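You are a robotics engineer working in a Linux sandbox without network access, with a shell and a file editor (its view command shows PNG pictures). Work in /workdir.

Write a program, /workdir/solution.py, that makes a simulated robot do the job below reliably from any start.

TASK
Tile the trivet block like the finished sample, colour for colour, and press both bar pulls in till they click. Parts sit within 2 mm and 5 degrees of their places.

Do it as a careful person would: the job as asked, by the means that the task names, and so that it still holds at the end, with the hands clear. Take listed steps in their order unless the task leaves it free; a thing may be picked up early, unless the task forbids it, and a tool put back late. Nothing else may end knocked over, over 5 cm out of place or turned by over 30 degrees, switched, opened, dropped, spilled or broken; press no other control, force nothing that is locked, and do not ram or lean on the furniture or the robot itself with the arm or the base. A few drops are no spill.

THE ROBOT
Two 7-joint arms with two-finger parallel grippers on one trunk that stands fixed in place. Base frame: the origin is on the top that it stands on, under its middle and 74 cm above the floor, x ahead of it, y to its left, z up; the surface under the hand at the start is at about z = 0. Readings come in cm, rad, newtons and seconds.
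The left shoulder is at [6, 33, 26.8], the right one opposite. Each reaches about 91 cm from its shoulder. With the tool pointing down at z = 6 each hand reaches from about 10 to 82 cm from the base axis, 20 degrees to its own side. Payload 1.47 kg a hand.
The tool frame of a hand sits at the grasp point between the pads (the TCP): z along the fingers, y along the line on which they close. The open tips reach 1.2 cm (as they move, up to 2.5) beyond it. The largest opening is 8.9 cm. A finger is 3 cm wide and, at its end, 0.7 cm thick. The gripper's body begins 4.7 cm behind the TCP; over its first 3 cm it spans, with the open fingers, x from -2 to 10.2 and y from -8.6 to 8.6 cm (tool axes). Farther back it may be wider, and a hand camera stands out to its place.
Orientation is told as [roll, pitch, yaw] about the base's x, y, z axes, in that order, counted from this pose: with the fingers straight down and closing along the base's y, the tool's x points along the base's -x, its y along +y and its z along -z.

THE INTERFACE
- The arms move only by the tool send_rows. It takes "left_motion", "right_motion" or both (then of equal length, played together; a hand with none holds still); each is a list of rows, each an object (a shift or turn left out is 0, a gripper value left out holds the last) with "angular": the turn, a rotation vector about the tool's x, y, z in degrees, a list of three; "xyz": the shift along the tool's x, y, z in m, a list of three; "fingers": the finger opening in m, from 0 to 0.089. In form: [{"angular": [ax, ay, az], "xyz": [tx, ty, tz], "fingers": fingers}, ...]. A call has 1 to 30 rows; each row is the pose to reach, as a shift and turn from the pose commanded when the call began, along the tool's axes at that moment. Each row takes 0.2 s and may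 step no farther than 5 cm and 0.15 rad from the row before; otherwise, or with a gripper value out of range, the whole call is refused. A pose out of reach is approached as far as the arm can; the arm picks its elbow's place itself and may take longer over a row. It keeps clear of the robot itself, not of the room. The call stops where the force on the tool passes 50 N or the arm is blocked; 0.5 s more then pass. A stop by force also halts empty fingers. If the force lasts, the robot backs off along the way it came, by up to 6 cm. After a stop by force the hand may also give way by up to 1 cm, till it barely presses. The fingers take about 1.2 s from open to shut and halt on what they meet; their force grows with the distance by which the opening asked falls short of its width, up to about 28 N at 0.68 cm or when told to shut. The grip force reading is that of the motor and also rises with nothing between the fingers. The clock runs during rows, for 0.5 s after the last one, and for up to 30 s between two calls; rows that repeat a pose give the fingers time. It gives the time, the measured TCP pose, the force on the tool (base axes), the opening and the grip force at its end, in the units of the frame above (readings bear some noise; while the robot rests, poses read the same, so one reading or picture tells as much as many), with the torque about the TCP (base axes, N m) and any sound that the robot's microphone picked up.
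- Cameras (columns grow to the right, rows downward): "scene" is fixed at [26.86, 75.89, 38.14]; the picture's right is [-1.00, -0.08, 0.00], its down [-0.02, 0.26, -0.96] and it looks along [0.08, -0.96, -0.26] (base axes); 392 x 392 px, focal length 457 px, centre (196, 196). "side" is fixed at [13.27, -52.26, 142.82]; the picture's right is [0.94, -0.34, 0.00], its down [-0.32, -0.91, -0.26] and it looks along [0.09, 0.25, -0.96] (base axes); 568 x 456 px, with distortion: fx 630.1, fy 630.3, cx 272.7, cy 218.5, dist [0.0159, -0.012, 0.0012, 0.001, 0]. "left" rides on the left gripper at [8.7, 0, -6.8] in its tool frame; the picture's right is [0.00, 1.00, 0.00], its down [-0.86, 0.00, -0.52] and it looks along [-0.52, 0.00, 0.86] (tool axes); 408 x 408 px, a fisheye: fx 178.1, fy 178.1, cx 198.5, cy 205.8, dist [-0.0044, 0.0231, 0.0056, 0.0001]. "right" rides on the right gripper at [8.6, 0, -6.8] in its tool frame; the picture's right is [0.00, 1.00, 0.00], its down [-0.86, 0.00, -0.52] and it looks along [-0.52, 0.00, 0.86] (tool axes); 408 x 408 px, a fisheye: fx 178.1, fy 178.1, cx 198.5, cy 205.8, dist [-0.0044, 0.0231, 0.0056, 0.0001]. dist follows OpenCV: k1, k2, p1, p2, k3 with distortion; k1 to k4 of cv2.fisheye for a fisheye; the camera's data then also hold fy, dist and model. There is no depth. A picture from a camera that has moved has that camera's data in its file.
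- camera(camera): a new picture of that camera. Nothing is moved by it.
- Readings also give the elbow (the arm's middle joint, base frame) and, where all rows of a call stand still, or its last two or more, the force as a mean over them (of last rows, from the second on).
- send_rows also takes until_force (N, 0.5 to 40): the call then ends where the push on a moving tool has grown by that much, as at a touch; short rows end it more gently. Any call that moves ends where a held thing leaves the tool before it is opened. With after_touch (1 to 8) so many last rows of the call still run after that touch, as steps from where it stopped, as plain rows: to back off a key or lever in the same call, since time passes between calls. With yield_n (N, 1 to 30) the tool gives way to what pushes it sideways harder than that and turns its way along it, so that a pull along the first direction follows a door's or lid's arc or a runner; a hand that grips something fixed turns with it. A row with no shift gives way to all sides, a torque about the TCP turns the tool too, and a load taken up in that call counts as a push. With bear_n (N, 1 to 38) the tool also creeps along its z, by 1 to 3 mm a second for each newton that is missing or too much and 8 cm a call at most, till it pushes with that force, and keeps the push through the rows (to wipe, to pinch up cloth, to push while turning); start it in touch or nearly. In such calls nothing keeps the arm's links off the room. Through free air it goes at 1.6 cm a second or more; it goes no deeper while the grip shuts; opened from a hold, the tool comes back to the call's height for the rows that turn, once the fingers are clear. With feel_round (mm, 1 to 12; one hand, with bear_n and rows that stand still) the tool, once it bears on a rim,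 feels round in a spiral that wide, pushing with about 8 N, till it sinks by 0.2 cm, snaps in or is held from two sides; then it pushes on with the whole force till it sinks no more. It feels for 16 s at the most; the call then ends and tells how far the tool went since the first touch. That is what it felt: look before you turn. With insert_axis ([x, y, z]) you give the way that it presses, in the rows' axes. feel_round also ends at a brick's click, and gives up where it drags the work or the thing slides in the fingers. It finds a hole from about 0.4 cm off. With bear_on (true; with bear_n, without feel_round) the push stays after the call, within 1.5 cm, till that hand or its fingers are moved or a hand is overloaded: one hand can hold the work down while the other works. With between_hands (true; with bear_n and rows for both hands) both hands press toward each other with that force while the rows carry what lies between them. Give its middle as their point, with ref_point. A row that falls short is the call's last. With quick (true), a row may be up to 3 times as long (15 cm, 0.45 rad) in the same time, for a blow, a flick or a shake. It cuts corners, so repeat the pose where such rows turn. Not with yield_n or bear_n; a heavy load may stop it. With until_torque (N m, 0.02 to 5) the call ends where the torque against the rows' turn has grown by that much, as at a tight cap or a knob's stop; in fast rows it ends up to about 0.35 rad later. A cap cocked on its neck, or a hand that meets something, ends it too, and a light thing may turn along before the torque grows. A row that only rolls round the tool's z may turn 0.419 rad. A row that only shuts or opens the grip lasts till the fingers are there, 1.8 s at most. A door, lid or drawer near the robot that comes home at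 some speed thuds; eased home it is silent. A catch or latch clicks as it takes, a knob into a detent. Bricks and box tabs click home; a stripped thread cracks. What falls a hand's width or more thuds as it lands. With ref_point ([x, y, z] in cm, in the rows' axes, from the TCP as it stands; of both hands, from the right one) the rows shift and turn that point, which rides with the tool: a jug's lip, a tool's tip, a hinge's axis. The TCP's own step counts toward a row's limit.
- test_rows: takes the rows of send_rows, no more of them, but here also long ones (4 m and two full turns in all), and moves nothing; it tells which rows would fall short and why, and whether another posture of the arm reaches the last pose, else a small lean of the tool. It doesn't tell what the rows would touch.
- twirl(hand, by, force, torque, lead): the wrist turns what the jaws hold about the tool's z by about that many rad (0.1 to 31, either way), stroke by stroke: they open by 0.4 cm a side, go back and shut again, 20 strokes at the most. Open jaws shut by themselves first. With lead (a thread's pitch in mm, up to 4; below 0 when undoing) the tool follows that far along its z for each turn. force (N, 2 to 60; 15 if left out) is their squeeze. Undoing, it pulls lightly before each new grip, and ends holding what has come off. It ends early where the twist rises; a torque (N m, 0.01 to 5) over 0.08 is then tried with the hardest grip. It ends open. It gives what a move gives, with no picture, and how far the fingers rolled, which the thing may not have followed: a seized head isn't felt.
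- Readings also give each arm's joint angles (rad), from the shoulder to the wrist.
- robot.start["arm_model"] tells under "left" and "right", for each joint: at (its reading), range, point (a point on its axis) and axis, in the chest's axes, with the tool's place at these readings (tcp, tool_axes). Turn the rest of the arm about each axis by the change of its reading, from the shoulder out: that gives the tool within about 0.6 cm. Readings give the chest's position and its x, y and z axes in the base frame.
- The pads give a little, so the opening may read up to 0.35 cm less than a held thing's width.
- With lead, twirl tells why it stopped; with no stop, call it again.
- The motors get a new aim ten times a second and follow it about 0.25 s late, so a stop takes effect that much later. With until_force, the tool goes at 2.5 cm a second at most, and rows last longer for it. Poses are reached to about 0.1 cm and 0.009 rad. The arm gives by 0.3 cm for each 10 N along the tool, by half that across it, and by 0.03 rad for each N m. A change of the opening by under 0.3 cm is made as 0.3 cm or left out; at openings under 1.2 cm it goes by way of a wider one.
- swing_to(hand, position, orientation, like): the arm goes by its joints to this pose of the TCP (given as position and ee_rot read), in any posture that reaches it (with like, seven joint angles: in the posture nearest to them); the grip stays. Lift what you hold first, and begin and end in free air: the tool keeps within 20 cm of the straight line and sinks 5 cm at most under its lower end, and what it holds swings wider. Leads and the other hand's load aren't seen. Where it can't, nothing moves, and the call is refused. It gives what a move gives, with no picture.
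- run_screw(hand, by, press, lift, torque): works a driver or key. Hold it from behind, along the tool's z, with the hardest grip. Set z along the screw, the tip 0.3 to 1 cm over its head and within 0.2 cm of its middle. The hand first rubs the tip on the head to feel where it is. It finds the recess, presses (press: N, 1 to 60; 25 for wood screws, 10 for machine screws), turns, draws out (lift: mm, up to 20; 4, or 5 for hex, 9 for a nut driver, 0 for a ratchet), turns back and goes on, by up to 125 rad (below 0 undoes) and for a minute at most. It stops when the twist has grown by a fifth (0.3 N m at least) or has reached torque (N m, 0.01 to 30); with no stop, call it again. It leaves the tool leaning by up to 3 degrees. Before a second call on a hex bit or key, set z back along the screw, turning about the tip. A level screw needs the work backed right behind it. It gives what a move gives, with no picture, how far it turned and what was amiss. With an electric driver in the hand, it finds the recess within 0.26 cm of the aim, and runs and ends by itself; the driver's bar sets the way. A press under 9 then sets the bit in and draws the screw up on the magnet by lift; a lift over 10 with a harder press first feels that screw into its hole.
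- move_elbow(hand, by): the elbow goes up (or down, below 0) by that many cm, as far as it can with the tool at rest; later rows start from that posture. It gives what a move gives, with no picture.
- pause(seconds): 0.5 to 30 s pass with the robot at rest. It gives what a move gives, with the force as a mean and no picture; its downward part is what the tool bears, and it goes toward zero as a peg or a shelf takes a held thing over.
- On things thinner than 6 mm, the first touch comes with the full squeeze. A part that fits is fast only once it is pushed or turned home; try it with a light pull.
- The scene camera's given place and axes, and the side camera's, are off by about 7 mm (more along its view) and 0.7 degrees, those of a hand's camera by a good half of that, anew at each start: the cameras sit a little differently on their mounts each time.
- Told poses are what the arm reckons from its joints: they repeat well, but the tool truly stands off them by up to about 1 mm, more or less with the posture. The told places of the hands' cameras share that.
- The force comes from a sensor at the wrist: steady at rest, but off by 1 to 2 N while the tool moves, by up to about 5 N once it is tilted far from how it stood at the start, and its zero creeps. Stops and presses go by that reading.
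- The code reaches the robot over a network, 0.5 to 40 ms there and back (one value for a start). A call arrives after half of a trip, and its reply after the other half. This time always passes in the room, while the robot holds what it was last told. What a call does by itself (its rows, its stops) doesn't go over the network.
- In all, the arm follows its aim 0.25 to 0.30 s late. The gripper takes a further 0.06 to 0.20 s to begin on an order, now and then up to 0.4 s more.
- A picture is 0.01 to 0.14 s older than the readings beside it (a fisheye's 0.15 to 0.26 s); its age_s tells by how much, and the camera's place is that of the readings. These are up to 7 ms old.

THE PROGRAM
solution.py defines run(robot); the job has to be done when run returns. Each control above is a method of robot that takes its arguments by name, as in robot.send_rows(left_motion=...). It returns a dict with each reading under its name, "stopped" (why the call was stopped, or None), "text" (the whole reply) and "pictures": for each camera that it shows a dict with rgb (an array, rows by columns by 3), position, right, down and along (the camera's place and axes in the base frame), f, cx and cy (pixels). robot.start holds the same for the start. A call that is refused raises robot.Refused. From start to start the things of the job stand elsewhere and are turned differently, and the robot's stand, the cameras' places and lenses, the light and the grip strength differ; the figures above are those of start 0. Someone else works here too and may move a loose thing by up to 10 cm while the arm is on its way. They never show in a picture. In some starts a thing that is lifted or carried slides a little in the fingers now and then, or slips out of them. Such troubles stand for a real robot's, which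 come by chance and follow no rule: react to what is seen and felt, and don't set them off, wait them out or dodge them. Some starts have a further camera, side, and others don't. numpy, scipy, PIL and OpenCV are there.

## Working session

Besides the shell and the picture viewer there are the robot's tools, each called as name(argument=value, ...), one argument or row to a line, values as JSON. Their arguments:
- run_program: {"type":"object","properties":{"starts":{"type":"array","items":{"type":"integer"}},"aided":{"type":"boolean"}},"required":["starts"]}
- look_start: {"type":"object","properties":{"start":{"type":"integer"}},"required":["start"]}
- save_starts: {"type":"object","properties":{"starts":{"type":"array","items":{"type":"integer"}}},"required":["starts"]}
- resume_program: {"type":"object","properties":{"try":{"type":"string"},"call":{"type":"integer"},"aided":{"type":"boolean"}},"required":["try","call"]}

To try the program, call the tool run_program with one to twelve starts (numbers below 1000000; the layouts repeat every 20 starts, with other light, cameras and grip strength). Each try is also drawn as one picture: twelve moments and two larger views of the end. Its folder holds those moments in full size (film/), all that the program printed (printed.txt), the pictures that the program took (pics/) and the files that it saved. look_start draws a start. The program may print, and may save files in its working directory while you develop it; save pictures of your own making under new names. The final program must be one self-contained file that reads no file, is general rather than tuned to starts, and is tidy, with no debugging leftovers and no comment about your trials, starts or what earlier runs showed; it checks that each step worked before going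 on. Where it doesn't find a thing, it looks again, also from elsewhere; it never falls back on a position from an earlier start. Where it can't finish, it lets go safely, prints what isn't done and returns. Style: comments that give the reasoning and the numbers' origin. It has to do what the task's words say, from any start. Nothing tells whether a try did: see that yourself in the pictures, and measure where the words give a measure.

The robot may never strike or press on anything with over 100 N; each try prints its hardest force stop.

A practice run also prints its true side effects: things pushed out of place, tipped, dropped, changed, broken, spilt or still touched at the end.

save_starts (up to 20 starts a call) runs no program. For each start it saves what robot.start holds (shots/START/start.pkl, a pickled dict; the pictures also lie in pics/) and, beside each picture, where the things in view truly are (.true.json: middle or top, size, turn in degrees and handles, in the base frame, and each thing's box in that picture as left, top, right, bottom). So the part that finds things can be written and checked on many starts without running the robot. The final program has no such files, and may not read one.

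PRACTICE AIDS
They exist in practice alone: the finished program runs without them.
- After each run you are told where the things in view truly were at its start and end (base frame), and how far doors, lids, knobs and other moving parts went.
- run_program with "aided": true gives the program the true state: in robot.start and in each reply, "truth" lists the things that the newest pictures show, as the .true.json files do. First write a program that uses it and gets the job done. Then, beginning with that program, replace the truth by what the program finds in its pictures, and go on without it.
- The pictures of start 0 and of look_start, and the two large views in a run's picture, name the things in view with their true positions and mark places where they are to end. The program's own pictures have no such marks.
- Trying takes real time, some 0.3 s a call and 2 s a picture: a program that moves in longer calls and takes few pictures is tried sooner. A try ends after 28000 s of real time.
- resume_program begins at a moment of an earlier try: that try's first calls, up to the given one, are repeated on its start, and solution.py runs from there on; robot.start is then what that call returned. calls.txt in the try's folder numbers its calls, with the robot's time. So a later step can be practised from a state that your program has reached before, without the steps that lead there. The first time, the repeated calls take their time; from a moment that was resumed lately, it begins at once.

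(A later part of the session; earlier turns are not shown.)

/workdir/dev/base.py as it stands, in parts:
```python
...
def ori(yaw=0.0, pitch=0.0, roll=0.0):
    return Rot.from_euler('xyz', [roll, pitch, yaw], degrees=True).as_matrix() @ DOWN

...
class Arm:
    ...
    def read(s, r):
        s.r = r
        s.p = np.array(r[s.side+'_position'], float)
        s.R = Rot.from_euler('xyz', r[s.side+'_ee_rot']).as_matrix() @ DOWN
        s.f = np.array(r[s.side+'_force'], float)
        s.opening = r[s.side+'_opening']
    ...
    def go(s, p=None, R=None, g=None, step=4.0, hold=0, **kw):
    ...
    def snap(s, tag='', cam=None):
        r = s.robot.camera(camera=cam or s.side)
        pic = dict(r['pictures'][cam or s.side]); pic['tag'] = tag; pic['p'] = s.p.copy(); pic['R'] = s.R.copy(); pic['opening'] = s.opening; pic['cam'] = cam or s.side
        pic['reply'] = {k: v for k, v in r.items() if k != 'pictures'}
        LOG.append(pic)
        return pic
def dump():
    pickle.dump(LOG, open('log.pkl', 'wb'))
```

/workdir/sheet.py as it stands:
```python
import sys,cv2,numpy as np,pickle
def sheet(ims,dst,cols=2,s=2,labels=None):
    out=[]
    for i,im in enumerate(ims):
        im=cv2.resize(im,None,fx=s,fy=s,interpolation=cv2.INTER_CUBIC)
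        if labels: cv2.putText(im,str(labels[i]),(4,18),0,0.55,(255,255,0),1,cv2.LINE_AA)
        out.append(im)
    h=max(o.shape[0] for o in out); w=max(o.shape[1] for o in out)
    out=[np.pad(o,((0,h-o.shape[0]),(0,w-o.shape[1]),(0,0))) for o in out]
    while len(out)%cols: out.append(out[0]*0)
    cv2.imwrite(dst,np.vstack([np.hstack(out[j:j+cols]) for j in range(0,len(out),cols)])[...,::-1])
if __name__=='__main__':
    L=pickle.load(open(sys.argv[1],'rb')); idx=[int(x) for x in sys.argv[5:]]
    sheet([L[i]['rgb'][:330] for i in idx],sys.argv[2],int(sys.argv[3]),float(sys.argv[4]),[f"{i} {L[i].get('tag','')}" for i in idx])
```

```bash
cd /workdir; sed 's/stopped in row \([0-9]*\).* q \[/STOP\1 q [/' runs/004_start0/printed.txt | sed 's/ gf [0-9.]* stop//' | cut -c1-200 | grep -v '^low'
```

```text
left t 3.0 p [30.06 41.92 29.98] err [ 0.06 -0.08 -0.02] [-0.11  0.    0.  ] f [-0.1 -0.1  0.1] op 8.88 None q [0.705, -1.079, -0.621, 2.433, -0.543, 1.677, -2.826]
survey t 4.3 p [ 37.92 -21.99  23.96] err [-0.08  0.01 -0.04] [0. 0. 0.] f [-0.3 -0.2  0.1] op 8.88 None q [1.265, -0.674, -0.773, 2.421, -0.473, 1.274, -2.377]
survey t 5.7 p [ 43.96 -29.98  24.01] err [-0.04  0.02  0.01] [ 0.08  0.18 -0.11] f [-0.2 -0.2 -0.1] op 8.88 None q [1.049, -0.841, -0.817, 2.573, -0.84, 1.011, -2.417]
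survey t 7.7 p [ 43.94 -11.99  21.97] err [-0.06  0.01 -0.03] [ 0.08  0.18 -0.11] f [ 0.  -0.3  0. ] op 8.88 None q [1.365, -0.398, -0.74, 2.438, -0.66, 0.82, -2.101]
survey t 9.1 p [ 41.99 -19.96  15.02] err [-0.01  0.04  0.02] [0.02 0.09 0.11] f [ 0.   0.1 -0.1] op 8.88 None q [1.321, -0.466, -0.944, 2.587, -0.651, 0.782, -2.283]
survey t 10.5 p [ 33.97 -22.05  12.99] err [-0.03 -0.05 -0.01] [ 0.   -0.06  0.11] f [-0.1  0.3 -0.2] op 8.88 None q [1.222, -0.653, -0.866, 2.737, -0.602, 0.956, -2.292]
survey t 13.7 p [32.99 -4.97 18.02] err [-0.01  0.03  0.02] [0.11 0.11 0.18] f [ 0.2 -0.1 -0.1] op 8.88 None q [1.258, -0.232, -0.438, 2.407, -0.117, 0.948, -0.67]
survey t 15.7 p [ 29.93 -27.99  12.98] err [-0.07  0.01 -0.02] [0.   0.   0.01] f [ 0.1  0.1 -0.1] op 8.88 None q [0.799, -0.836, -0.644, 2.906, -0.545, 1.031, -0.934]
survey t 17.9 p [ 32.94 -55.11  17.96] err [-0.06 -0.11 -0.04] [0.11 0.   0.07] f [-0.2  0.2 -0.1] op 8.88 None q [0.585, -0.869, -1.1, 2.477, -0.792, 1.274, -1.597]
survey t 20.5 p [ 26.94 -21.96  15.97] err [-0.06  0.04 -0.03] [ 0.   -0.17  0.01] f [-0.1 -0.2 -0.1] op 8.88 None q [0.873, -0.857, -0.386, 2.883, -0.326, 1.103, -0.805]
survey t 23.7 p [ 24.04 -22.01  13.04] err [ 0.04 -0.01  0.04] [-0.17 -0.17 -0.21] f [ 0.   0.1 -0.2] op 8.88 None q [0.55, -0.895, -0.002, 3.021, -0.003, 1.019, 0.548]
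survey t 26.9 p [ 27.02 -22.05  12.97] err [ 0.02 -0.05 -0.03] [ 0.11 -0.11  0.01] f [-0.2 -0.1  0.1] op 8.88 None q [0.843, -0.791, -0.401, 2.943, -0.342, 0.977, -0.822]
--- 0 3 g 22.3 -28.5 offset 0.1 0 depth 0.35
grip t 33.7 p [ 41.01 -44.68   4.05] err [ 0.01  0.02 -0.  ] [0.11 0.11 0.12] f [ 0.  -0.2 -0.4] op 2.2 None q [1.541, -0.192, -1.916, 2.601, -0.375, 0.508, -1.653]
down t 39.7 p [ 22.38 -28.45   7.49] err [-0.    0.02  0.04] [ 0.17  0.11 -0.1 ] f [-0.5 -0.1 -0.4] op 2.2 None q [0.962, -1.491, -1.089, 3.157, -1.086, 1.484, -0.597]
   real offset [0.08 0.03] bottom 4.34
   RESULT [0. 0. 0.] -90.0 0 [3.9, 4.9]
--- 0 2 w 22.3 -22.0 offset 0.15 0 depth 0.35
grip t 47.9 p [ 35.47 -54.07   4.06] err [-0.03  0.03  0.01] [0.23 0.11 0.19] f [ 0.5 -0.1  0.2] op 2.2 None q [0.956, -1.548, -1.513, 2.505, -1.51, 1.588, -1.211]
down t 54.2 p [ 22.51 -21.94   7.46] err [0.02 0.05 0.01] [-0.06 -0.11 -0.1 ] f [-0.3  0.1 -0.2] op 2.2 None q [1.386, -1.244, -1.091, 3.072, -1.072, 1.279, -0.251]
   real offset [0.21 0.03] bottom 4.3
   RESULT [0. 0. 0.] -90.0 0 [3.9, 4.9]
--- 0 3 n 22.3 -15.5 offset 0.2 0 depth 0.35
grip t 61.6 p [ 29.99 -44.62   4.02] err [-0.01  0.08 -0.03] [0.11 0.   0.07] f [-0.2 -0.1 -0.3] op 2.2 None q [0.812, -1.576, -1.489, 2.829, -1.492, 1.604, -1.035]
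down t 69.0 p [ 22.52 -15.44   7.46] err [0.01 0.02 0.01] [ 0.    0.11 -0.1 ] f [-0.2  0.1 -0.7] op 2.2 None q [1.775, -1.025, -1.161, 2.937, -1.061, 1.114, -0.007]
   real offset [ 0.22 -0.02] bottom 4.34
   RESULT [0. 0. 0.] -90.0 0 [3.9, 4.9]
--- 2 2 g 27.5 -29.8 offset 0 0.1 depth 0.3
grip t 77.0 p [ 30.02 -54.04   4.08] err [ 0.02  0.06 -0.02] [ 0.11 -0.   -0.19] f [ 0.2 -0.5 -0.3] op 2.2 None q [0.735, -1.655, -1.492, 2.649, -1.541, 1.684, -1.316]
down t 83.5 p [ 27.54 -29.57   7.5 ] err [ 0.07 -0.    0.05] [ 0.11 -0.   -0.1 ] f [-0.1 -0.1 -0.6] op 2.2 None q [1.176, -1.456, -1.251, 2.981, -1.236, 1.508, -0.55]
   real offset [0.04 0.17] bottom 4.32
   RESULT [0. 0. 0.] -91.0 0 [3.9, 4.9]
--- 2 2 n 27.5 -24.6 offset 0 0.15 depth 0.3
grip t 92.0 p [ 40.98 -54.17   4.05] err [-0.02 -0.07 -0.05] [ 0.17  0.11 -0.13] f [-0.2 -0.2 -0.3] op 2.2 None q [1.164, -1.534, -1.527, 2.342, -1.51, 1.58, -1.189]
down t 99.1 p [ 27.56 -24.54   7.49] err [ 0.09 -0.04  0.04] [-0.11  0.   -0.16] f [-0.4  0.1 -0.5] op 2.2 None q [1.428, -1.356, -1.255, 2.943, -1.222, 1.422, -0.335]
   real offset [0.06 0.13] bottom 4.34
   RESULT [0. 0. 0.] -90.0 0 [3.9, 4.9]
--- 2 3 g 27.5 -18.1 offset 0 0.2 depth 0.3
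grip t 107.5 p [29.99  0.67  4.09] err [-0.01 -0.03 -0.01] [-0.11 -0.11  0.18] f [-0.4 -0.1 -0.1] op 2.2 None q [2.695, -0.974, -1.71, 2.351, -1.201, 1.075, 0.164]
down t 112.9 p [ 27.51 -17.9    7.49] err [-0.02  0.03  0.04] [ 0.17 -0.   -0.1 ] f [ 0.2 -0.2 -0.5] op 2.2 None q [1.761, -1.18, -1.29, 2.845, -1.187, 1.278, -0.112]
   real offset [0.01 0.23] bottom 4.3
   RESULT [0. 0. 0.] -90.0 0 [3.9, 4.9]
--- 2 1 w 27.5 -12.9 offset -0.15 -0.15 depth 0.3
grip t 120.8 p [ 24.46 -55.38   4.09] err [-0.04  0.02 -0.01] [ 0.23  0.06 -0.22] f [-0.2  0.2 -0.2] op 2.2 None q [0.478, -1.656, -1.491, 2.745, -1.527, 1.684, -1.491]
down t 128.9 p [ 27.36 -13.02   7.4 ] err [-0.06  0.03 -0.05] [-0.   -0.11 -0.1 ] f [-0.3  0.  -0.1] op 2.2 None q [1.918, -0.833, -1.283, 2.773, -1.018, 0.988, -0.082]
   real offset [-0.14 -0.14] bottom 4.21
   RESULT [0. 0. 0.] -92.0 0 [3.9, 4.9]
--- 4 3 g 32.7 -28.5 offset -0.25 0 depth 0.25
grip t 136.1 p [40.92  0.74  4.15] err [-0.08  0.04  0.  ] [ 0.11 -0.23  0.07] f [-0.1 -0.2 -0.3] op 2.2 None q [2.803, -0.838, -1.943, 2.101, -1.002, 0.965, -0.099]
down t 142.1 p [ 32.5  -28.43   7.49] err [-0.    0.    0.04] [-0.23 -0.    0.01] f [ 1.1 -0.2  0. ] op 2.2 None q [1.297, -1.051, -1.269, 2.84, -1.129, 1.161, -0.588]
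   real offset [-0.2   0.03] bottom 4.24
   RESULT [0. 0. 0.] -90.0 0 [3.9, 4.9]
--- 4 3 w 32.7 -20.7 offset 0 -0.25 depth 0.25
grip t 149.8 p [35.45  0.72  4.16] err [-0.05  0.02  0.01] [-0.   -0.11 -0.19] f [-0.1 -0.3  0. ] op 2.2 None q [2.801, -0.707, -1.927, 2.257, -0.939, 0.855, -0.086]
down t 155.9 p [ 32.74 -20.83   7.5 ] err [-0.02  0.06  0.05] [ 0.11 -0.11  0.13] f [-0.2  0.2  0.3] op 2.2 STOP7 q [1.606, -0.852, -1.29, 2.768, -1.03, 1.007, -0.393]
   real offset [ 0.04 -0.15] bottom 4.24
   RESULT [0. 0. 0.] -90.0 0 [3.9, 4.9]
--- 4 2 n 32.7 -14.2 offset 0.1 0.1 depth 0.25
grip t 163.7 p [35.39 10.15  4.41] err [-0.11  0.05  0.26] [ 0.    0.11 -0.3 ] f [-0.3  0.7  2.7] op 1.32 None q [3.061, -0.993, -1.899, 1.948, -1.096, 1.101, 0.094]
down t 169.4 p [ 32.8  -14.01   7.44] err [ 0.07  0.02 -0.01] [-0.11  0.   -0.33] f [ 0.   0.1 -0.4] op 1.32 None q [1.986, -0.958, -1.415, 2.642, -1.126, 1.11, -0.145]
   real offset [0.1  0.14] bottom 3.93
   RESULT [-5.2  1.3  0. ] -92.0 0 [3.9, 4.9]
--- 1 2 w 24.9 -29.8 offset 0 0 depth 0.2
grip t 178.7 p [30.05 10.18  4.42] err [0.05 0.08 0.22] [-0.11  0.06 -0.33] f [-0.4  0.2  2.5] op 1.32 None q [3.06, -0.986, -1.845, 2.058, -1.129, 1.096, 0.209]
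down t 185.3 p [ 24.86 -29.73   7.54] err [ 0.08 -0.01  0.09] [-0.11  0.   -0.33] f [0.  0.2 0. ] op 1.32 None q [1.061, -1.552, -1.204, 3.072, -1.204, 1.574, -0.579]
   real offset [-0.04 -0.01] bottom 4.02
   RESULT [2.6 0.  0. ] -91.0 0 [3.9, 4.9]
--- 1 4 n 24.9 -22.0 offset 0.12 0 depth 0.3
grip t 193.1 p [ 24.64 -45.97   4.2 ] err [0.14 0.03 0.1 ] [ 0.11  0.17 -0.02] f [0.2 0.4 0. ] op 2.2 None q [0.492, -1.667, -1.477, 2.96, -1.492, 1.682, -1.278]
down t 199.4 p [ 25.11 -21.92   8.14] err [0.21 0.09 0.69] [ 0.17 -0.11  0.01] f [-0.1 -0.1  0.1] op 1.12 STOP3 q [1.417, -1.15, -1.105, 2.99, -1.047, 1.225, -0.298]
   real offset [0.21 0.05] bottom 4.84
   RESULT [0. 0. 0.] -90.0 0 [3.9, 4.9]
--- 1 2 g 24.9 -14.2 offset 0 0.12 depth 0.3
grip t 208.2 p [35.38 10.13  4.1 ] err [-0.02  0.03 -0.  ] [ 0.11 -0.   -0.07] f [-0.4  0.  -0.6] op 2.2 None q [3.061, -1.007, -1.899, 1.944, -1.107, 1.105, 0.103]
down t 214.4 p [ 24.88 -14.08   7.44] err [-0.05  0.02 -0.01] [0.11 0.11 0.13] f [-0.3  0.1 -0.8] op 2.2 None q [1.895, -1.026, -1.262, 2.845, -1.112, 1.134, 0.014]
   real offset [-0.02  0.09] bottom 4.24
   RESULT [0. 0. 0.] -90.0 0 [3.9, 4.9]
--- 3 3 n 30.1 -28.5 offset -0.15 0 depth 0.35
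grip t 222.7 p [ 35.46 -44.67   4.08] err [-0.04  0.03  0.03] [ 0.23  0.17 -0.11] f [-0.1  0.1  0. ] op 2.2 None q [1.054, -1.47, -1.51, 2.658, -1.466, 1.51, -1.037]
down t 227.9 p [ 29.92 -28.44   7.45] err [-0.06  0.04  0.  ] [-0.17  0.   -0.05] f [-0.1  0.  -0.8] op 2.2 None q [1.297, -1.342, -1.281, 2.904, -1.239, 1.414, -0.504]
   real offset [-0.18  0.03] bottom 4.27
   RESULT [0. 0. 0.] -90.0 0 [3.9, 4.9]
--- 3 1 g 30.1 -23.3 offset 0.1 0.1 depth 0.15
grip t 237.5 p [24.7  11.33  7.31] err [ 0.03  0.   -0.03] [0. 0. 0.] f [-0.2  0.1 -0.2] op 1.32 None q [3.058, -1.323, -1.56, 2.084, -1.351, 1.452, 0.426]
down t 245.2 p [ 30.17 -23.34   7.55] err [ 0.02 -0.03  0.1 ] [ 0.   -0.11  0.01] f [-0.5 -0.1 -0.4] op 1.32 None q [1.63, -1.567, -1.333, 2.831, -1.344, 1.641, -0.241]
   real offset [0.07 0.03] bottom 1.14
   RESULT [-2.6 -1.3  0. ] -91.0 0 [3.9, 4.9]
--- 3 4 w 30.1 -16.8 offset 0 -0.15 depth 0.35
grip t 254.4 p [24.49  1.99  4.07] err [-0.01 -0.01  0.02] [-0.   -0.17 -0.21] f [ 0.3  0.3 -0.2] op 2.2 None q [2.751, -1.262, -1.597, 2.396, -1.375, 1.33, 0.438]
down t 260.0 p [ 30.16 -16.95   7.52] err [0.07 0.04 0.07] [-0.06 -0.4   0.01] f [ 0.   0.1 -0.7] op 2.2 None q [1.927, -1.45, -1.361, 2.737, -1.333, 1.548, -0.038]
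   real offset [ 0.06 -0.14] bottom 4.35
   RESULT [0. 0. 0.] -90.0 0 [3.9, 4.9]
```

```bash
cd /workdir; grep -A5 -e '--- 1 4 n' runs/004_start0/printed.txt | cut -c1-400; python3 - <<'E'
import pickle
from sheet import sheet
L=pickle.load(open('runs/004_start0/log.pkl','rb'))
k=11+3*11
idx=[k,k+1,k+2,11+3*6+1,11+3*15+1,len(L)-1]
sheet([L[i]['rgb'][:330] for i in idx],'v/a.png',3,1.35,[f"{i} {L[i]['tag']}" for i in idx])
for t in L[k+1]['reply']['truth']:
    if t['name']=='long tile': print(t, L[k+1]['p'])
idx=range(9)
sheet([L[i]['rgb'][:330] for i in idx],'v/b.png',3,1.2,[f"{i} {L[i]['tag']}" for i in idx])
E
```

```text
--- 1 4 n 24.9 -22.0 offset 0.12 0 depth 0.3
grip t 193.1 p [ 24.64 -45.97   4.2 ] err [0.14 0.03 0.1 ] [ 0.11  0.17 -0.02] f [0.2 0.4 0. ] op 2.2 gf 27.3 stop None q [0.492, -1.667, -1.477, 2.96, -1.492, 1.682, -1.278]
low t 198.5 p [ 25.14 -21.93   8.47] err [0.12 0.04 0.07] [ 0.17 -0.11  0.01] f [ 0.   0.  -0.7] op 2.2 gf 26.3 stop None q [1.419, -1.159, -1.091, 2.985, -1.035, 1.237, -0.302]
down t 199.4 p [ 25.11 -21.92   8.14] err [0.21 0.09 0.69] [ 0.17 -0.11  0.01] f [-0.1 -0.1  0.1] op 1.12 gf 0.1 stop stopped in row 3 (right hand): the held thing left the tool; the commanded pose is now the measured one q [1.417, -1.15, -1.105, 2.99, -1.047, 1.225, -0.298]
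   real offset [0.21 0.05] bottom 4.84
   RESULT [0. 0. 0.] -90.0 0 [3.9, 4.9]
{'name': 'long tile', 'centre': [25.1, -21.9, 5.7], 'size': [10.0, 2.2, 1.0], 'yaw': -90.0, 'tilt': 0, 'foot_top_z': [5.2, 6.2]} [ 25.14 -21.93   8.47]
{'name': 'long tile', 'centre': [24.5, 2.0, 1.4], 'size': [10.0, 2.2, 1.0], 'yaw': -92.0, 'tilt': 0, 'foot_top_z': [0.9, 1.9]} [ 25.14 -21.93   8.47]
```

View /workdir/v/a.png

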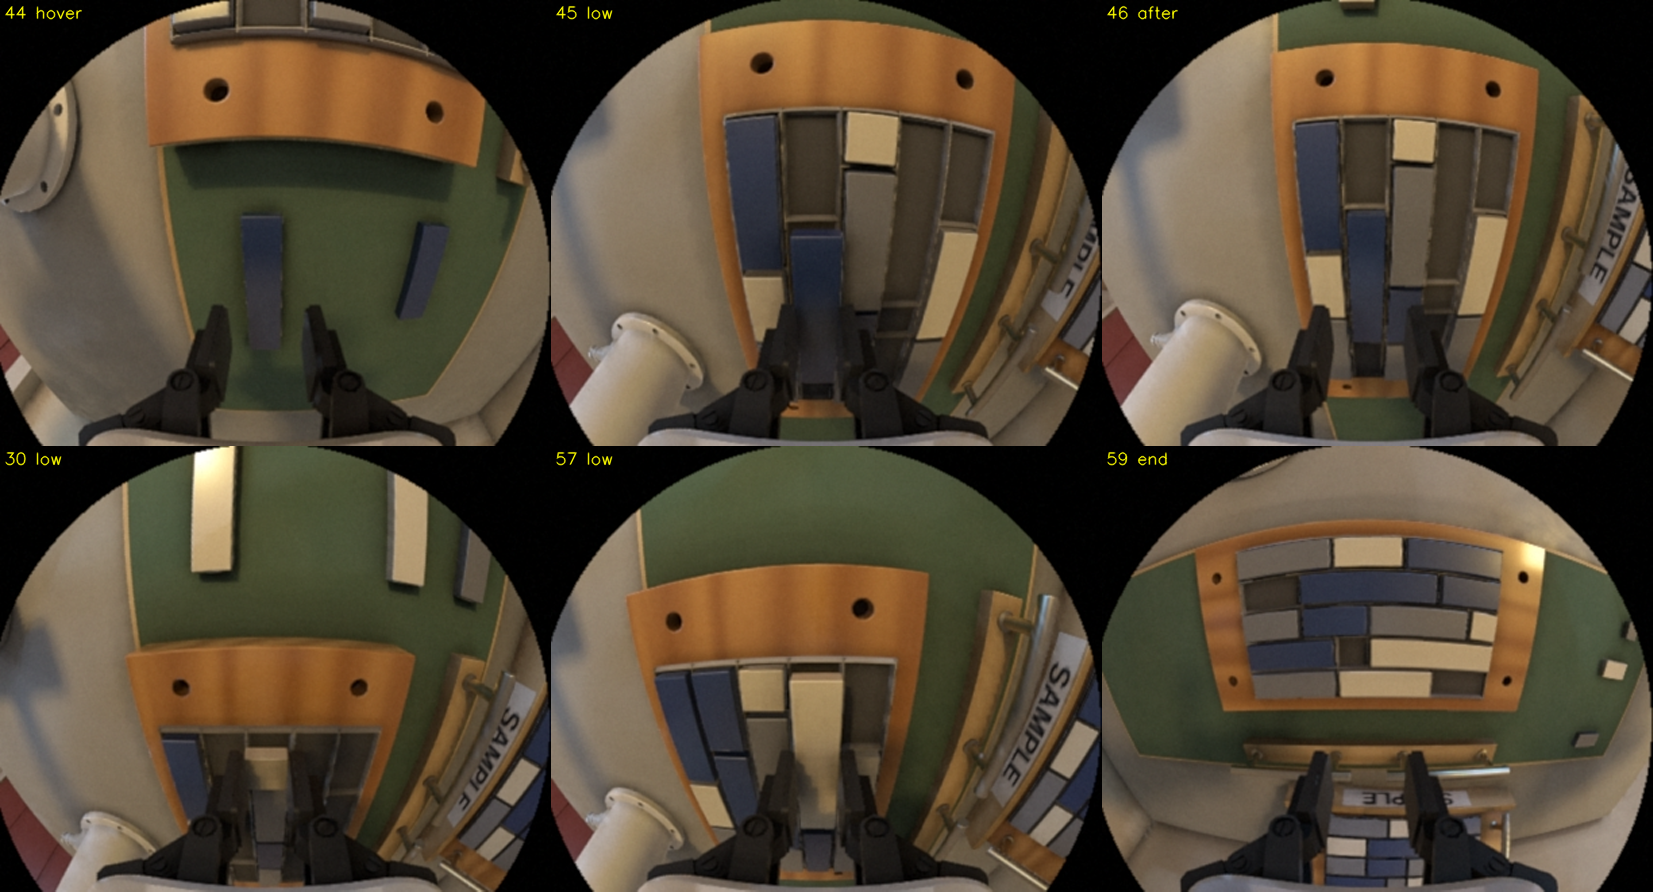

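View /workdir/v/b.png

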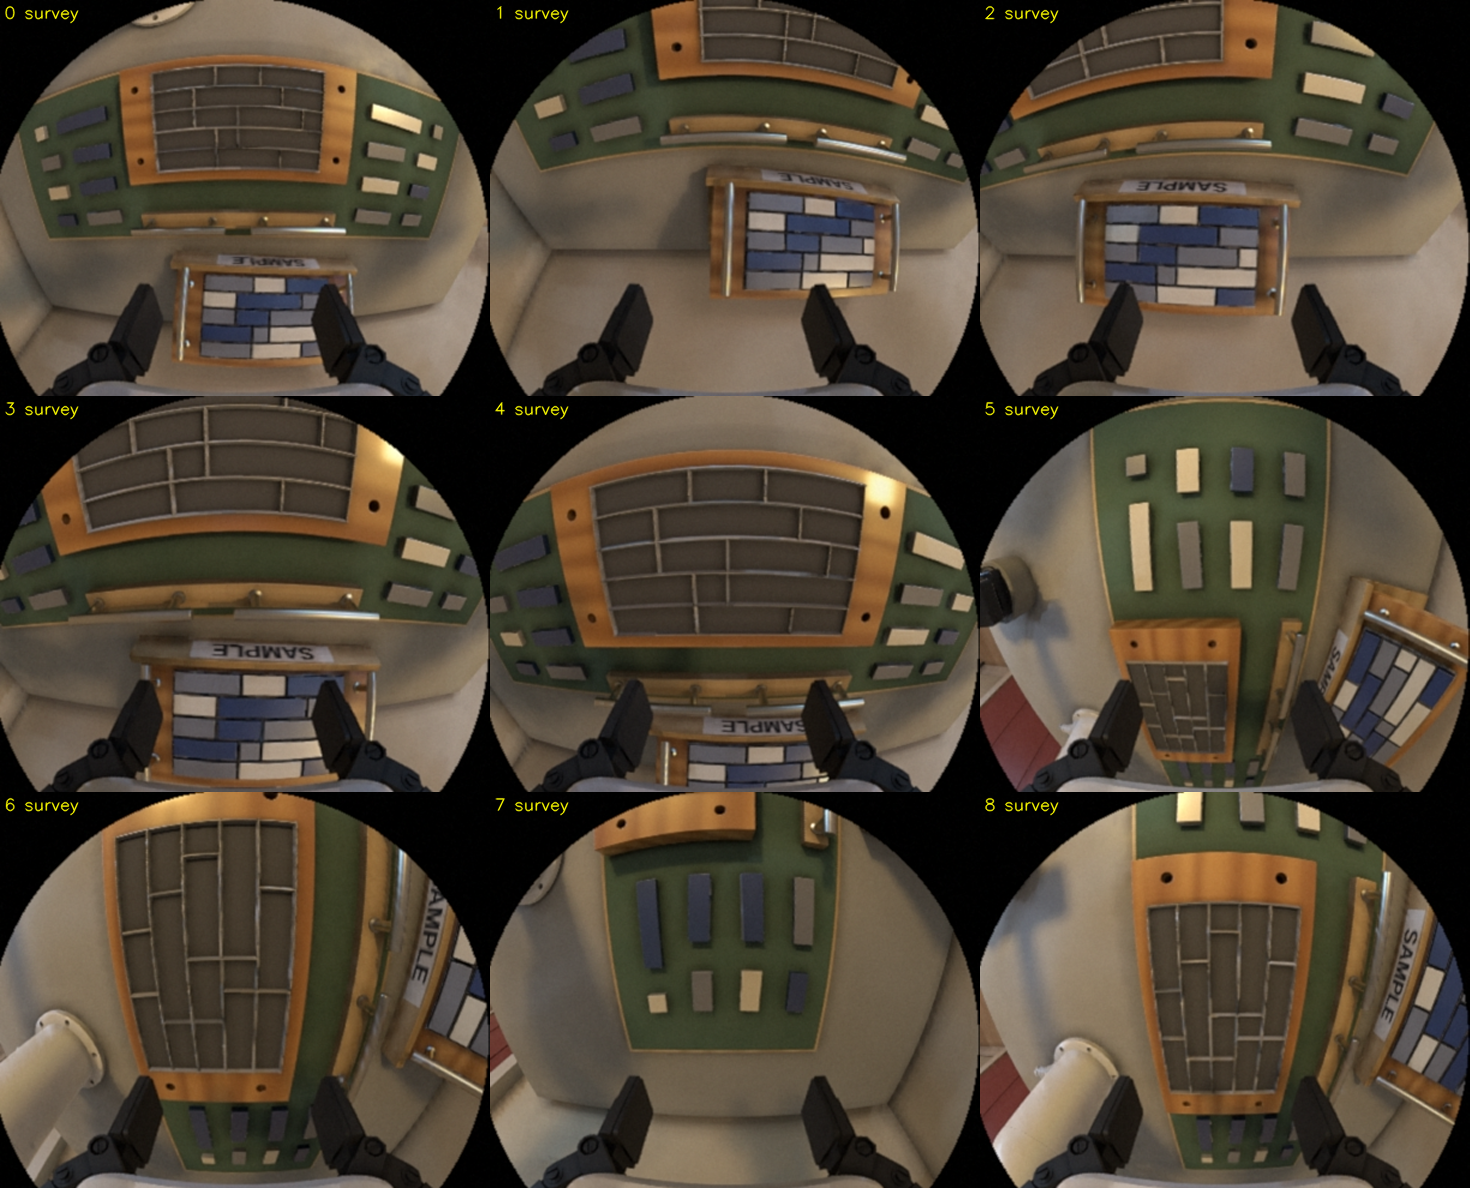

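```bash
cd /workdir; cat > dev/e4.py <<'E'
ROWS = [[(3,'g'),(2,'w'),(3,'n')],[(2,'w'),(4,'n'),(2,'g')],[(2,'g'),(2,'n'),(3,'g'),(1,'w')],[(3,'n'),(1,'g'),(4,'w')],[(3,'g'),(3,'w'),(2,'n')]]
STOCK = [(24.5,-46,4,'n'),(30,-44.7,3,'n'),(35.5,-44.7,3,'n'),(41,-44.7,3,'g'),(24.5,-55.4,1,'w'),(30,-54.1,2,'g'),(35.5,-54.1,2,'w'),(41,-54.1,2,'n'),
         (24.5,2,4,'w'),(30,.7,3,'g'),(35.5,.7,3,'w'),(41,.7,3,'g'),(24.5,11.4,1,'g'),(30,10.1,2,'w'),(35.5,10.1,2,'n'),(41,10.1,2,'g')]
NAME = {1:'square tile',2:'short tile',3:'medium tile',4:'long tile'}
def near(truth, x, y, n):
    T = [t for t in truth if t['name'] == NAME[n]]
    return min(T, key=lambda t: math.hypot(t['centre'][0]-x, t['centre'][1]-y)) if T else None
def run(robot):
    try: job(robot)
    finally: dump()
def job(robot):
    B = [t for t in robot.start['truth'] if 'block' in t['name']][0]; bc = np.array(B['centre'][:2]); by = B['yaw'] + 90
    Rb = Rot.from_euler('z', by, degrees=True).as_matrix()[:2, :2]
    def W(x, y): return bc + Rb @ [x - 27.5, y + 22]
    l = Arm(robot, 'left'); l.go([30, 42, 30])
    a = Arm(robot, 'right'); R = ori(-90 + by)
    for p, Q in [([38,-22,24], ori()), ([46,-30,23], ori(0,-25)), ([46,-12,23], ori(0,-25)), ([40,-22,14], ori()), ([33,-22,13], ori()), ([33,-5,18], R), ([30,-28,13], R), ([33,-55,18], R), ([27,-22,16], R), ([24,-22,13], ori(-180)), ([27,-22,13], R)]:
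        a.go(p, Q, hold=1); a.snap('survey')
    stock = list(STOCK)
    def held(tag, n):
        t = near(a.r['truth'], a.p[0], a.p[1], n)
        if t: print('   ', tag, a.r['t'], 'rel', np.round(np.array(t['centre']) - a.p, 2), t['yaw'], t['tilt'], 'op', a.opening, 'gf', a.r['right_grip_force'], 'fz', a.f[2], (a.r['stopped'] or '')[:70], [s for s in a.r['text'].split('\n') if 'heard' in s])
    for r in (0, 2, 4, 1, 3):
        c = 0
        for n, col in ROWS[r]:
            px, py = W(27.5 + (r - 2) * 2.6, -22 + (c + n / 2 - 4) * 2.6); c += n
            s = [s for s in stock if s[2:] == (n, col)][0]; stock.remove(s); s = W(*s[:2])
            print('---', r, n, col, round(px, 2), round(py, 2), 'from', s.round(1))
            if s[1] > -10:
                a.go([s[0], -5, 11], R, g=3.8); e = a.r['right_elbow'][2]; t0 = a.r['t']; q = a.r['right_joint angles']
                if e < 48:
                    a.read(robot.move_elbow(hand='right', by=50 - e)); print('    elbow', e, a.r['right_elbow'], round(a.r['t'] - t0, 1), q, a.r['right_joint angles'], a.p - a.cp)
            a.go([s[0], s[1], 11], R, g=3.8); a.go([s[0], s[1], 7], R); pic = a.snap('hover'); t = near(pic['reply']['truth'], *s, n)
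            if np.linalg.norm(t['centre'][:2] - s) > 1.2:
                print('    MOVED', t); a.go(a.cp + [0, 0, 9]); a.snap('moved'); s = t['centre'][:2]
                if t['centre'][2] > 2: continue
                a.go([s[0], s[1], 11], R); a.go([s[0], s[1], 7], R); a.snap('hover')
            Q = ori((t['yaw'] + 180) % 180 - 180)
            a.go([t['centre'][0], t['centre'][1], 3.95], Q, step=1.5); held('down', n); a.go(g=1.3); held('grip', n); gp = a.p - np.array(t['centre'])
            if a.opening < 2: print('    EMPTY'); a.go([s[0], s[1], 11], R, g=3.8); a.snap('empty'); continue
            a.go([s[0], s[1], 11], R); held('lift', n); q = np.array([px, py + gp[1], 11])
            if a.opening > 2 and not a.r['stopped']: a.go(q, R); held('carry', n)
            if a.opening > 2 and not a.r['stopped']: q[2] = 8.4; a.go(q, R); held('low', n); a.snap('low')
            if a.opening > 2 and not a.r['stopped']:
                q2 = q - (a.p - q) * [1, 1, 0]; q2[2] = 6.7; a.go(q2, R, step=0.15, until_force=3); held('touch z=%.2f' % a.p[2], n)
            else:
                print('    LOST at', a.p); a.snap('lost'); a.go([a.cp[0], a.cp[1], 16], R, g=8.8); pic = a.snap('lost'); print('   ', near(pic['reply']['truth'], a.p[0], a.p[1], n)); continue
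            a.go(g=3.0); a.go([a.cp[0], a.cp[1], 11], R, g=3.8); pic = a.snap('after'); t = near(pic['reply']['truth'], px, py, n)
            print('    RESULT', np.round(np.array(t['centre']) - [px, py, 4.4], 2), t['yaw'], t['tilt'], t['foot_top_z'])
    a.go([34,-22,16], ori(), g=8.8); a.snap('end')
E
cat dev/base.py dev/e4.py > solution.py
```

```text
(no output)
```

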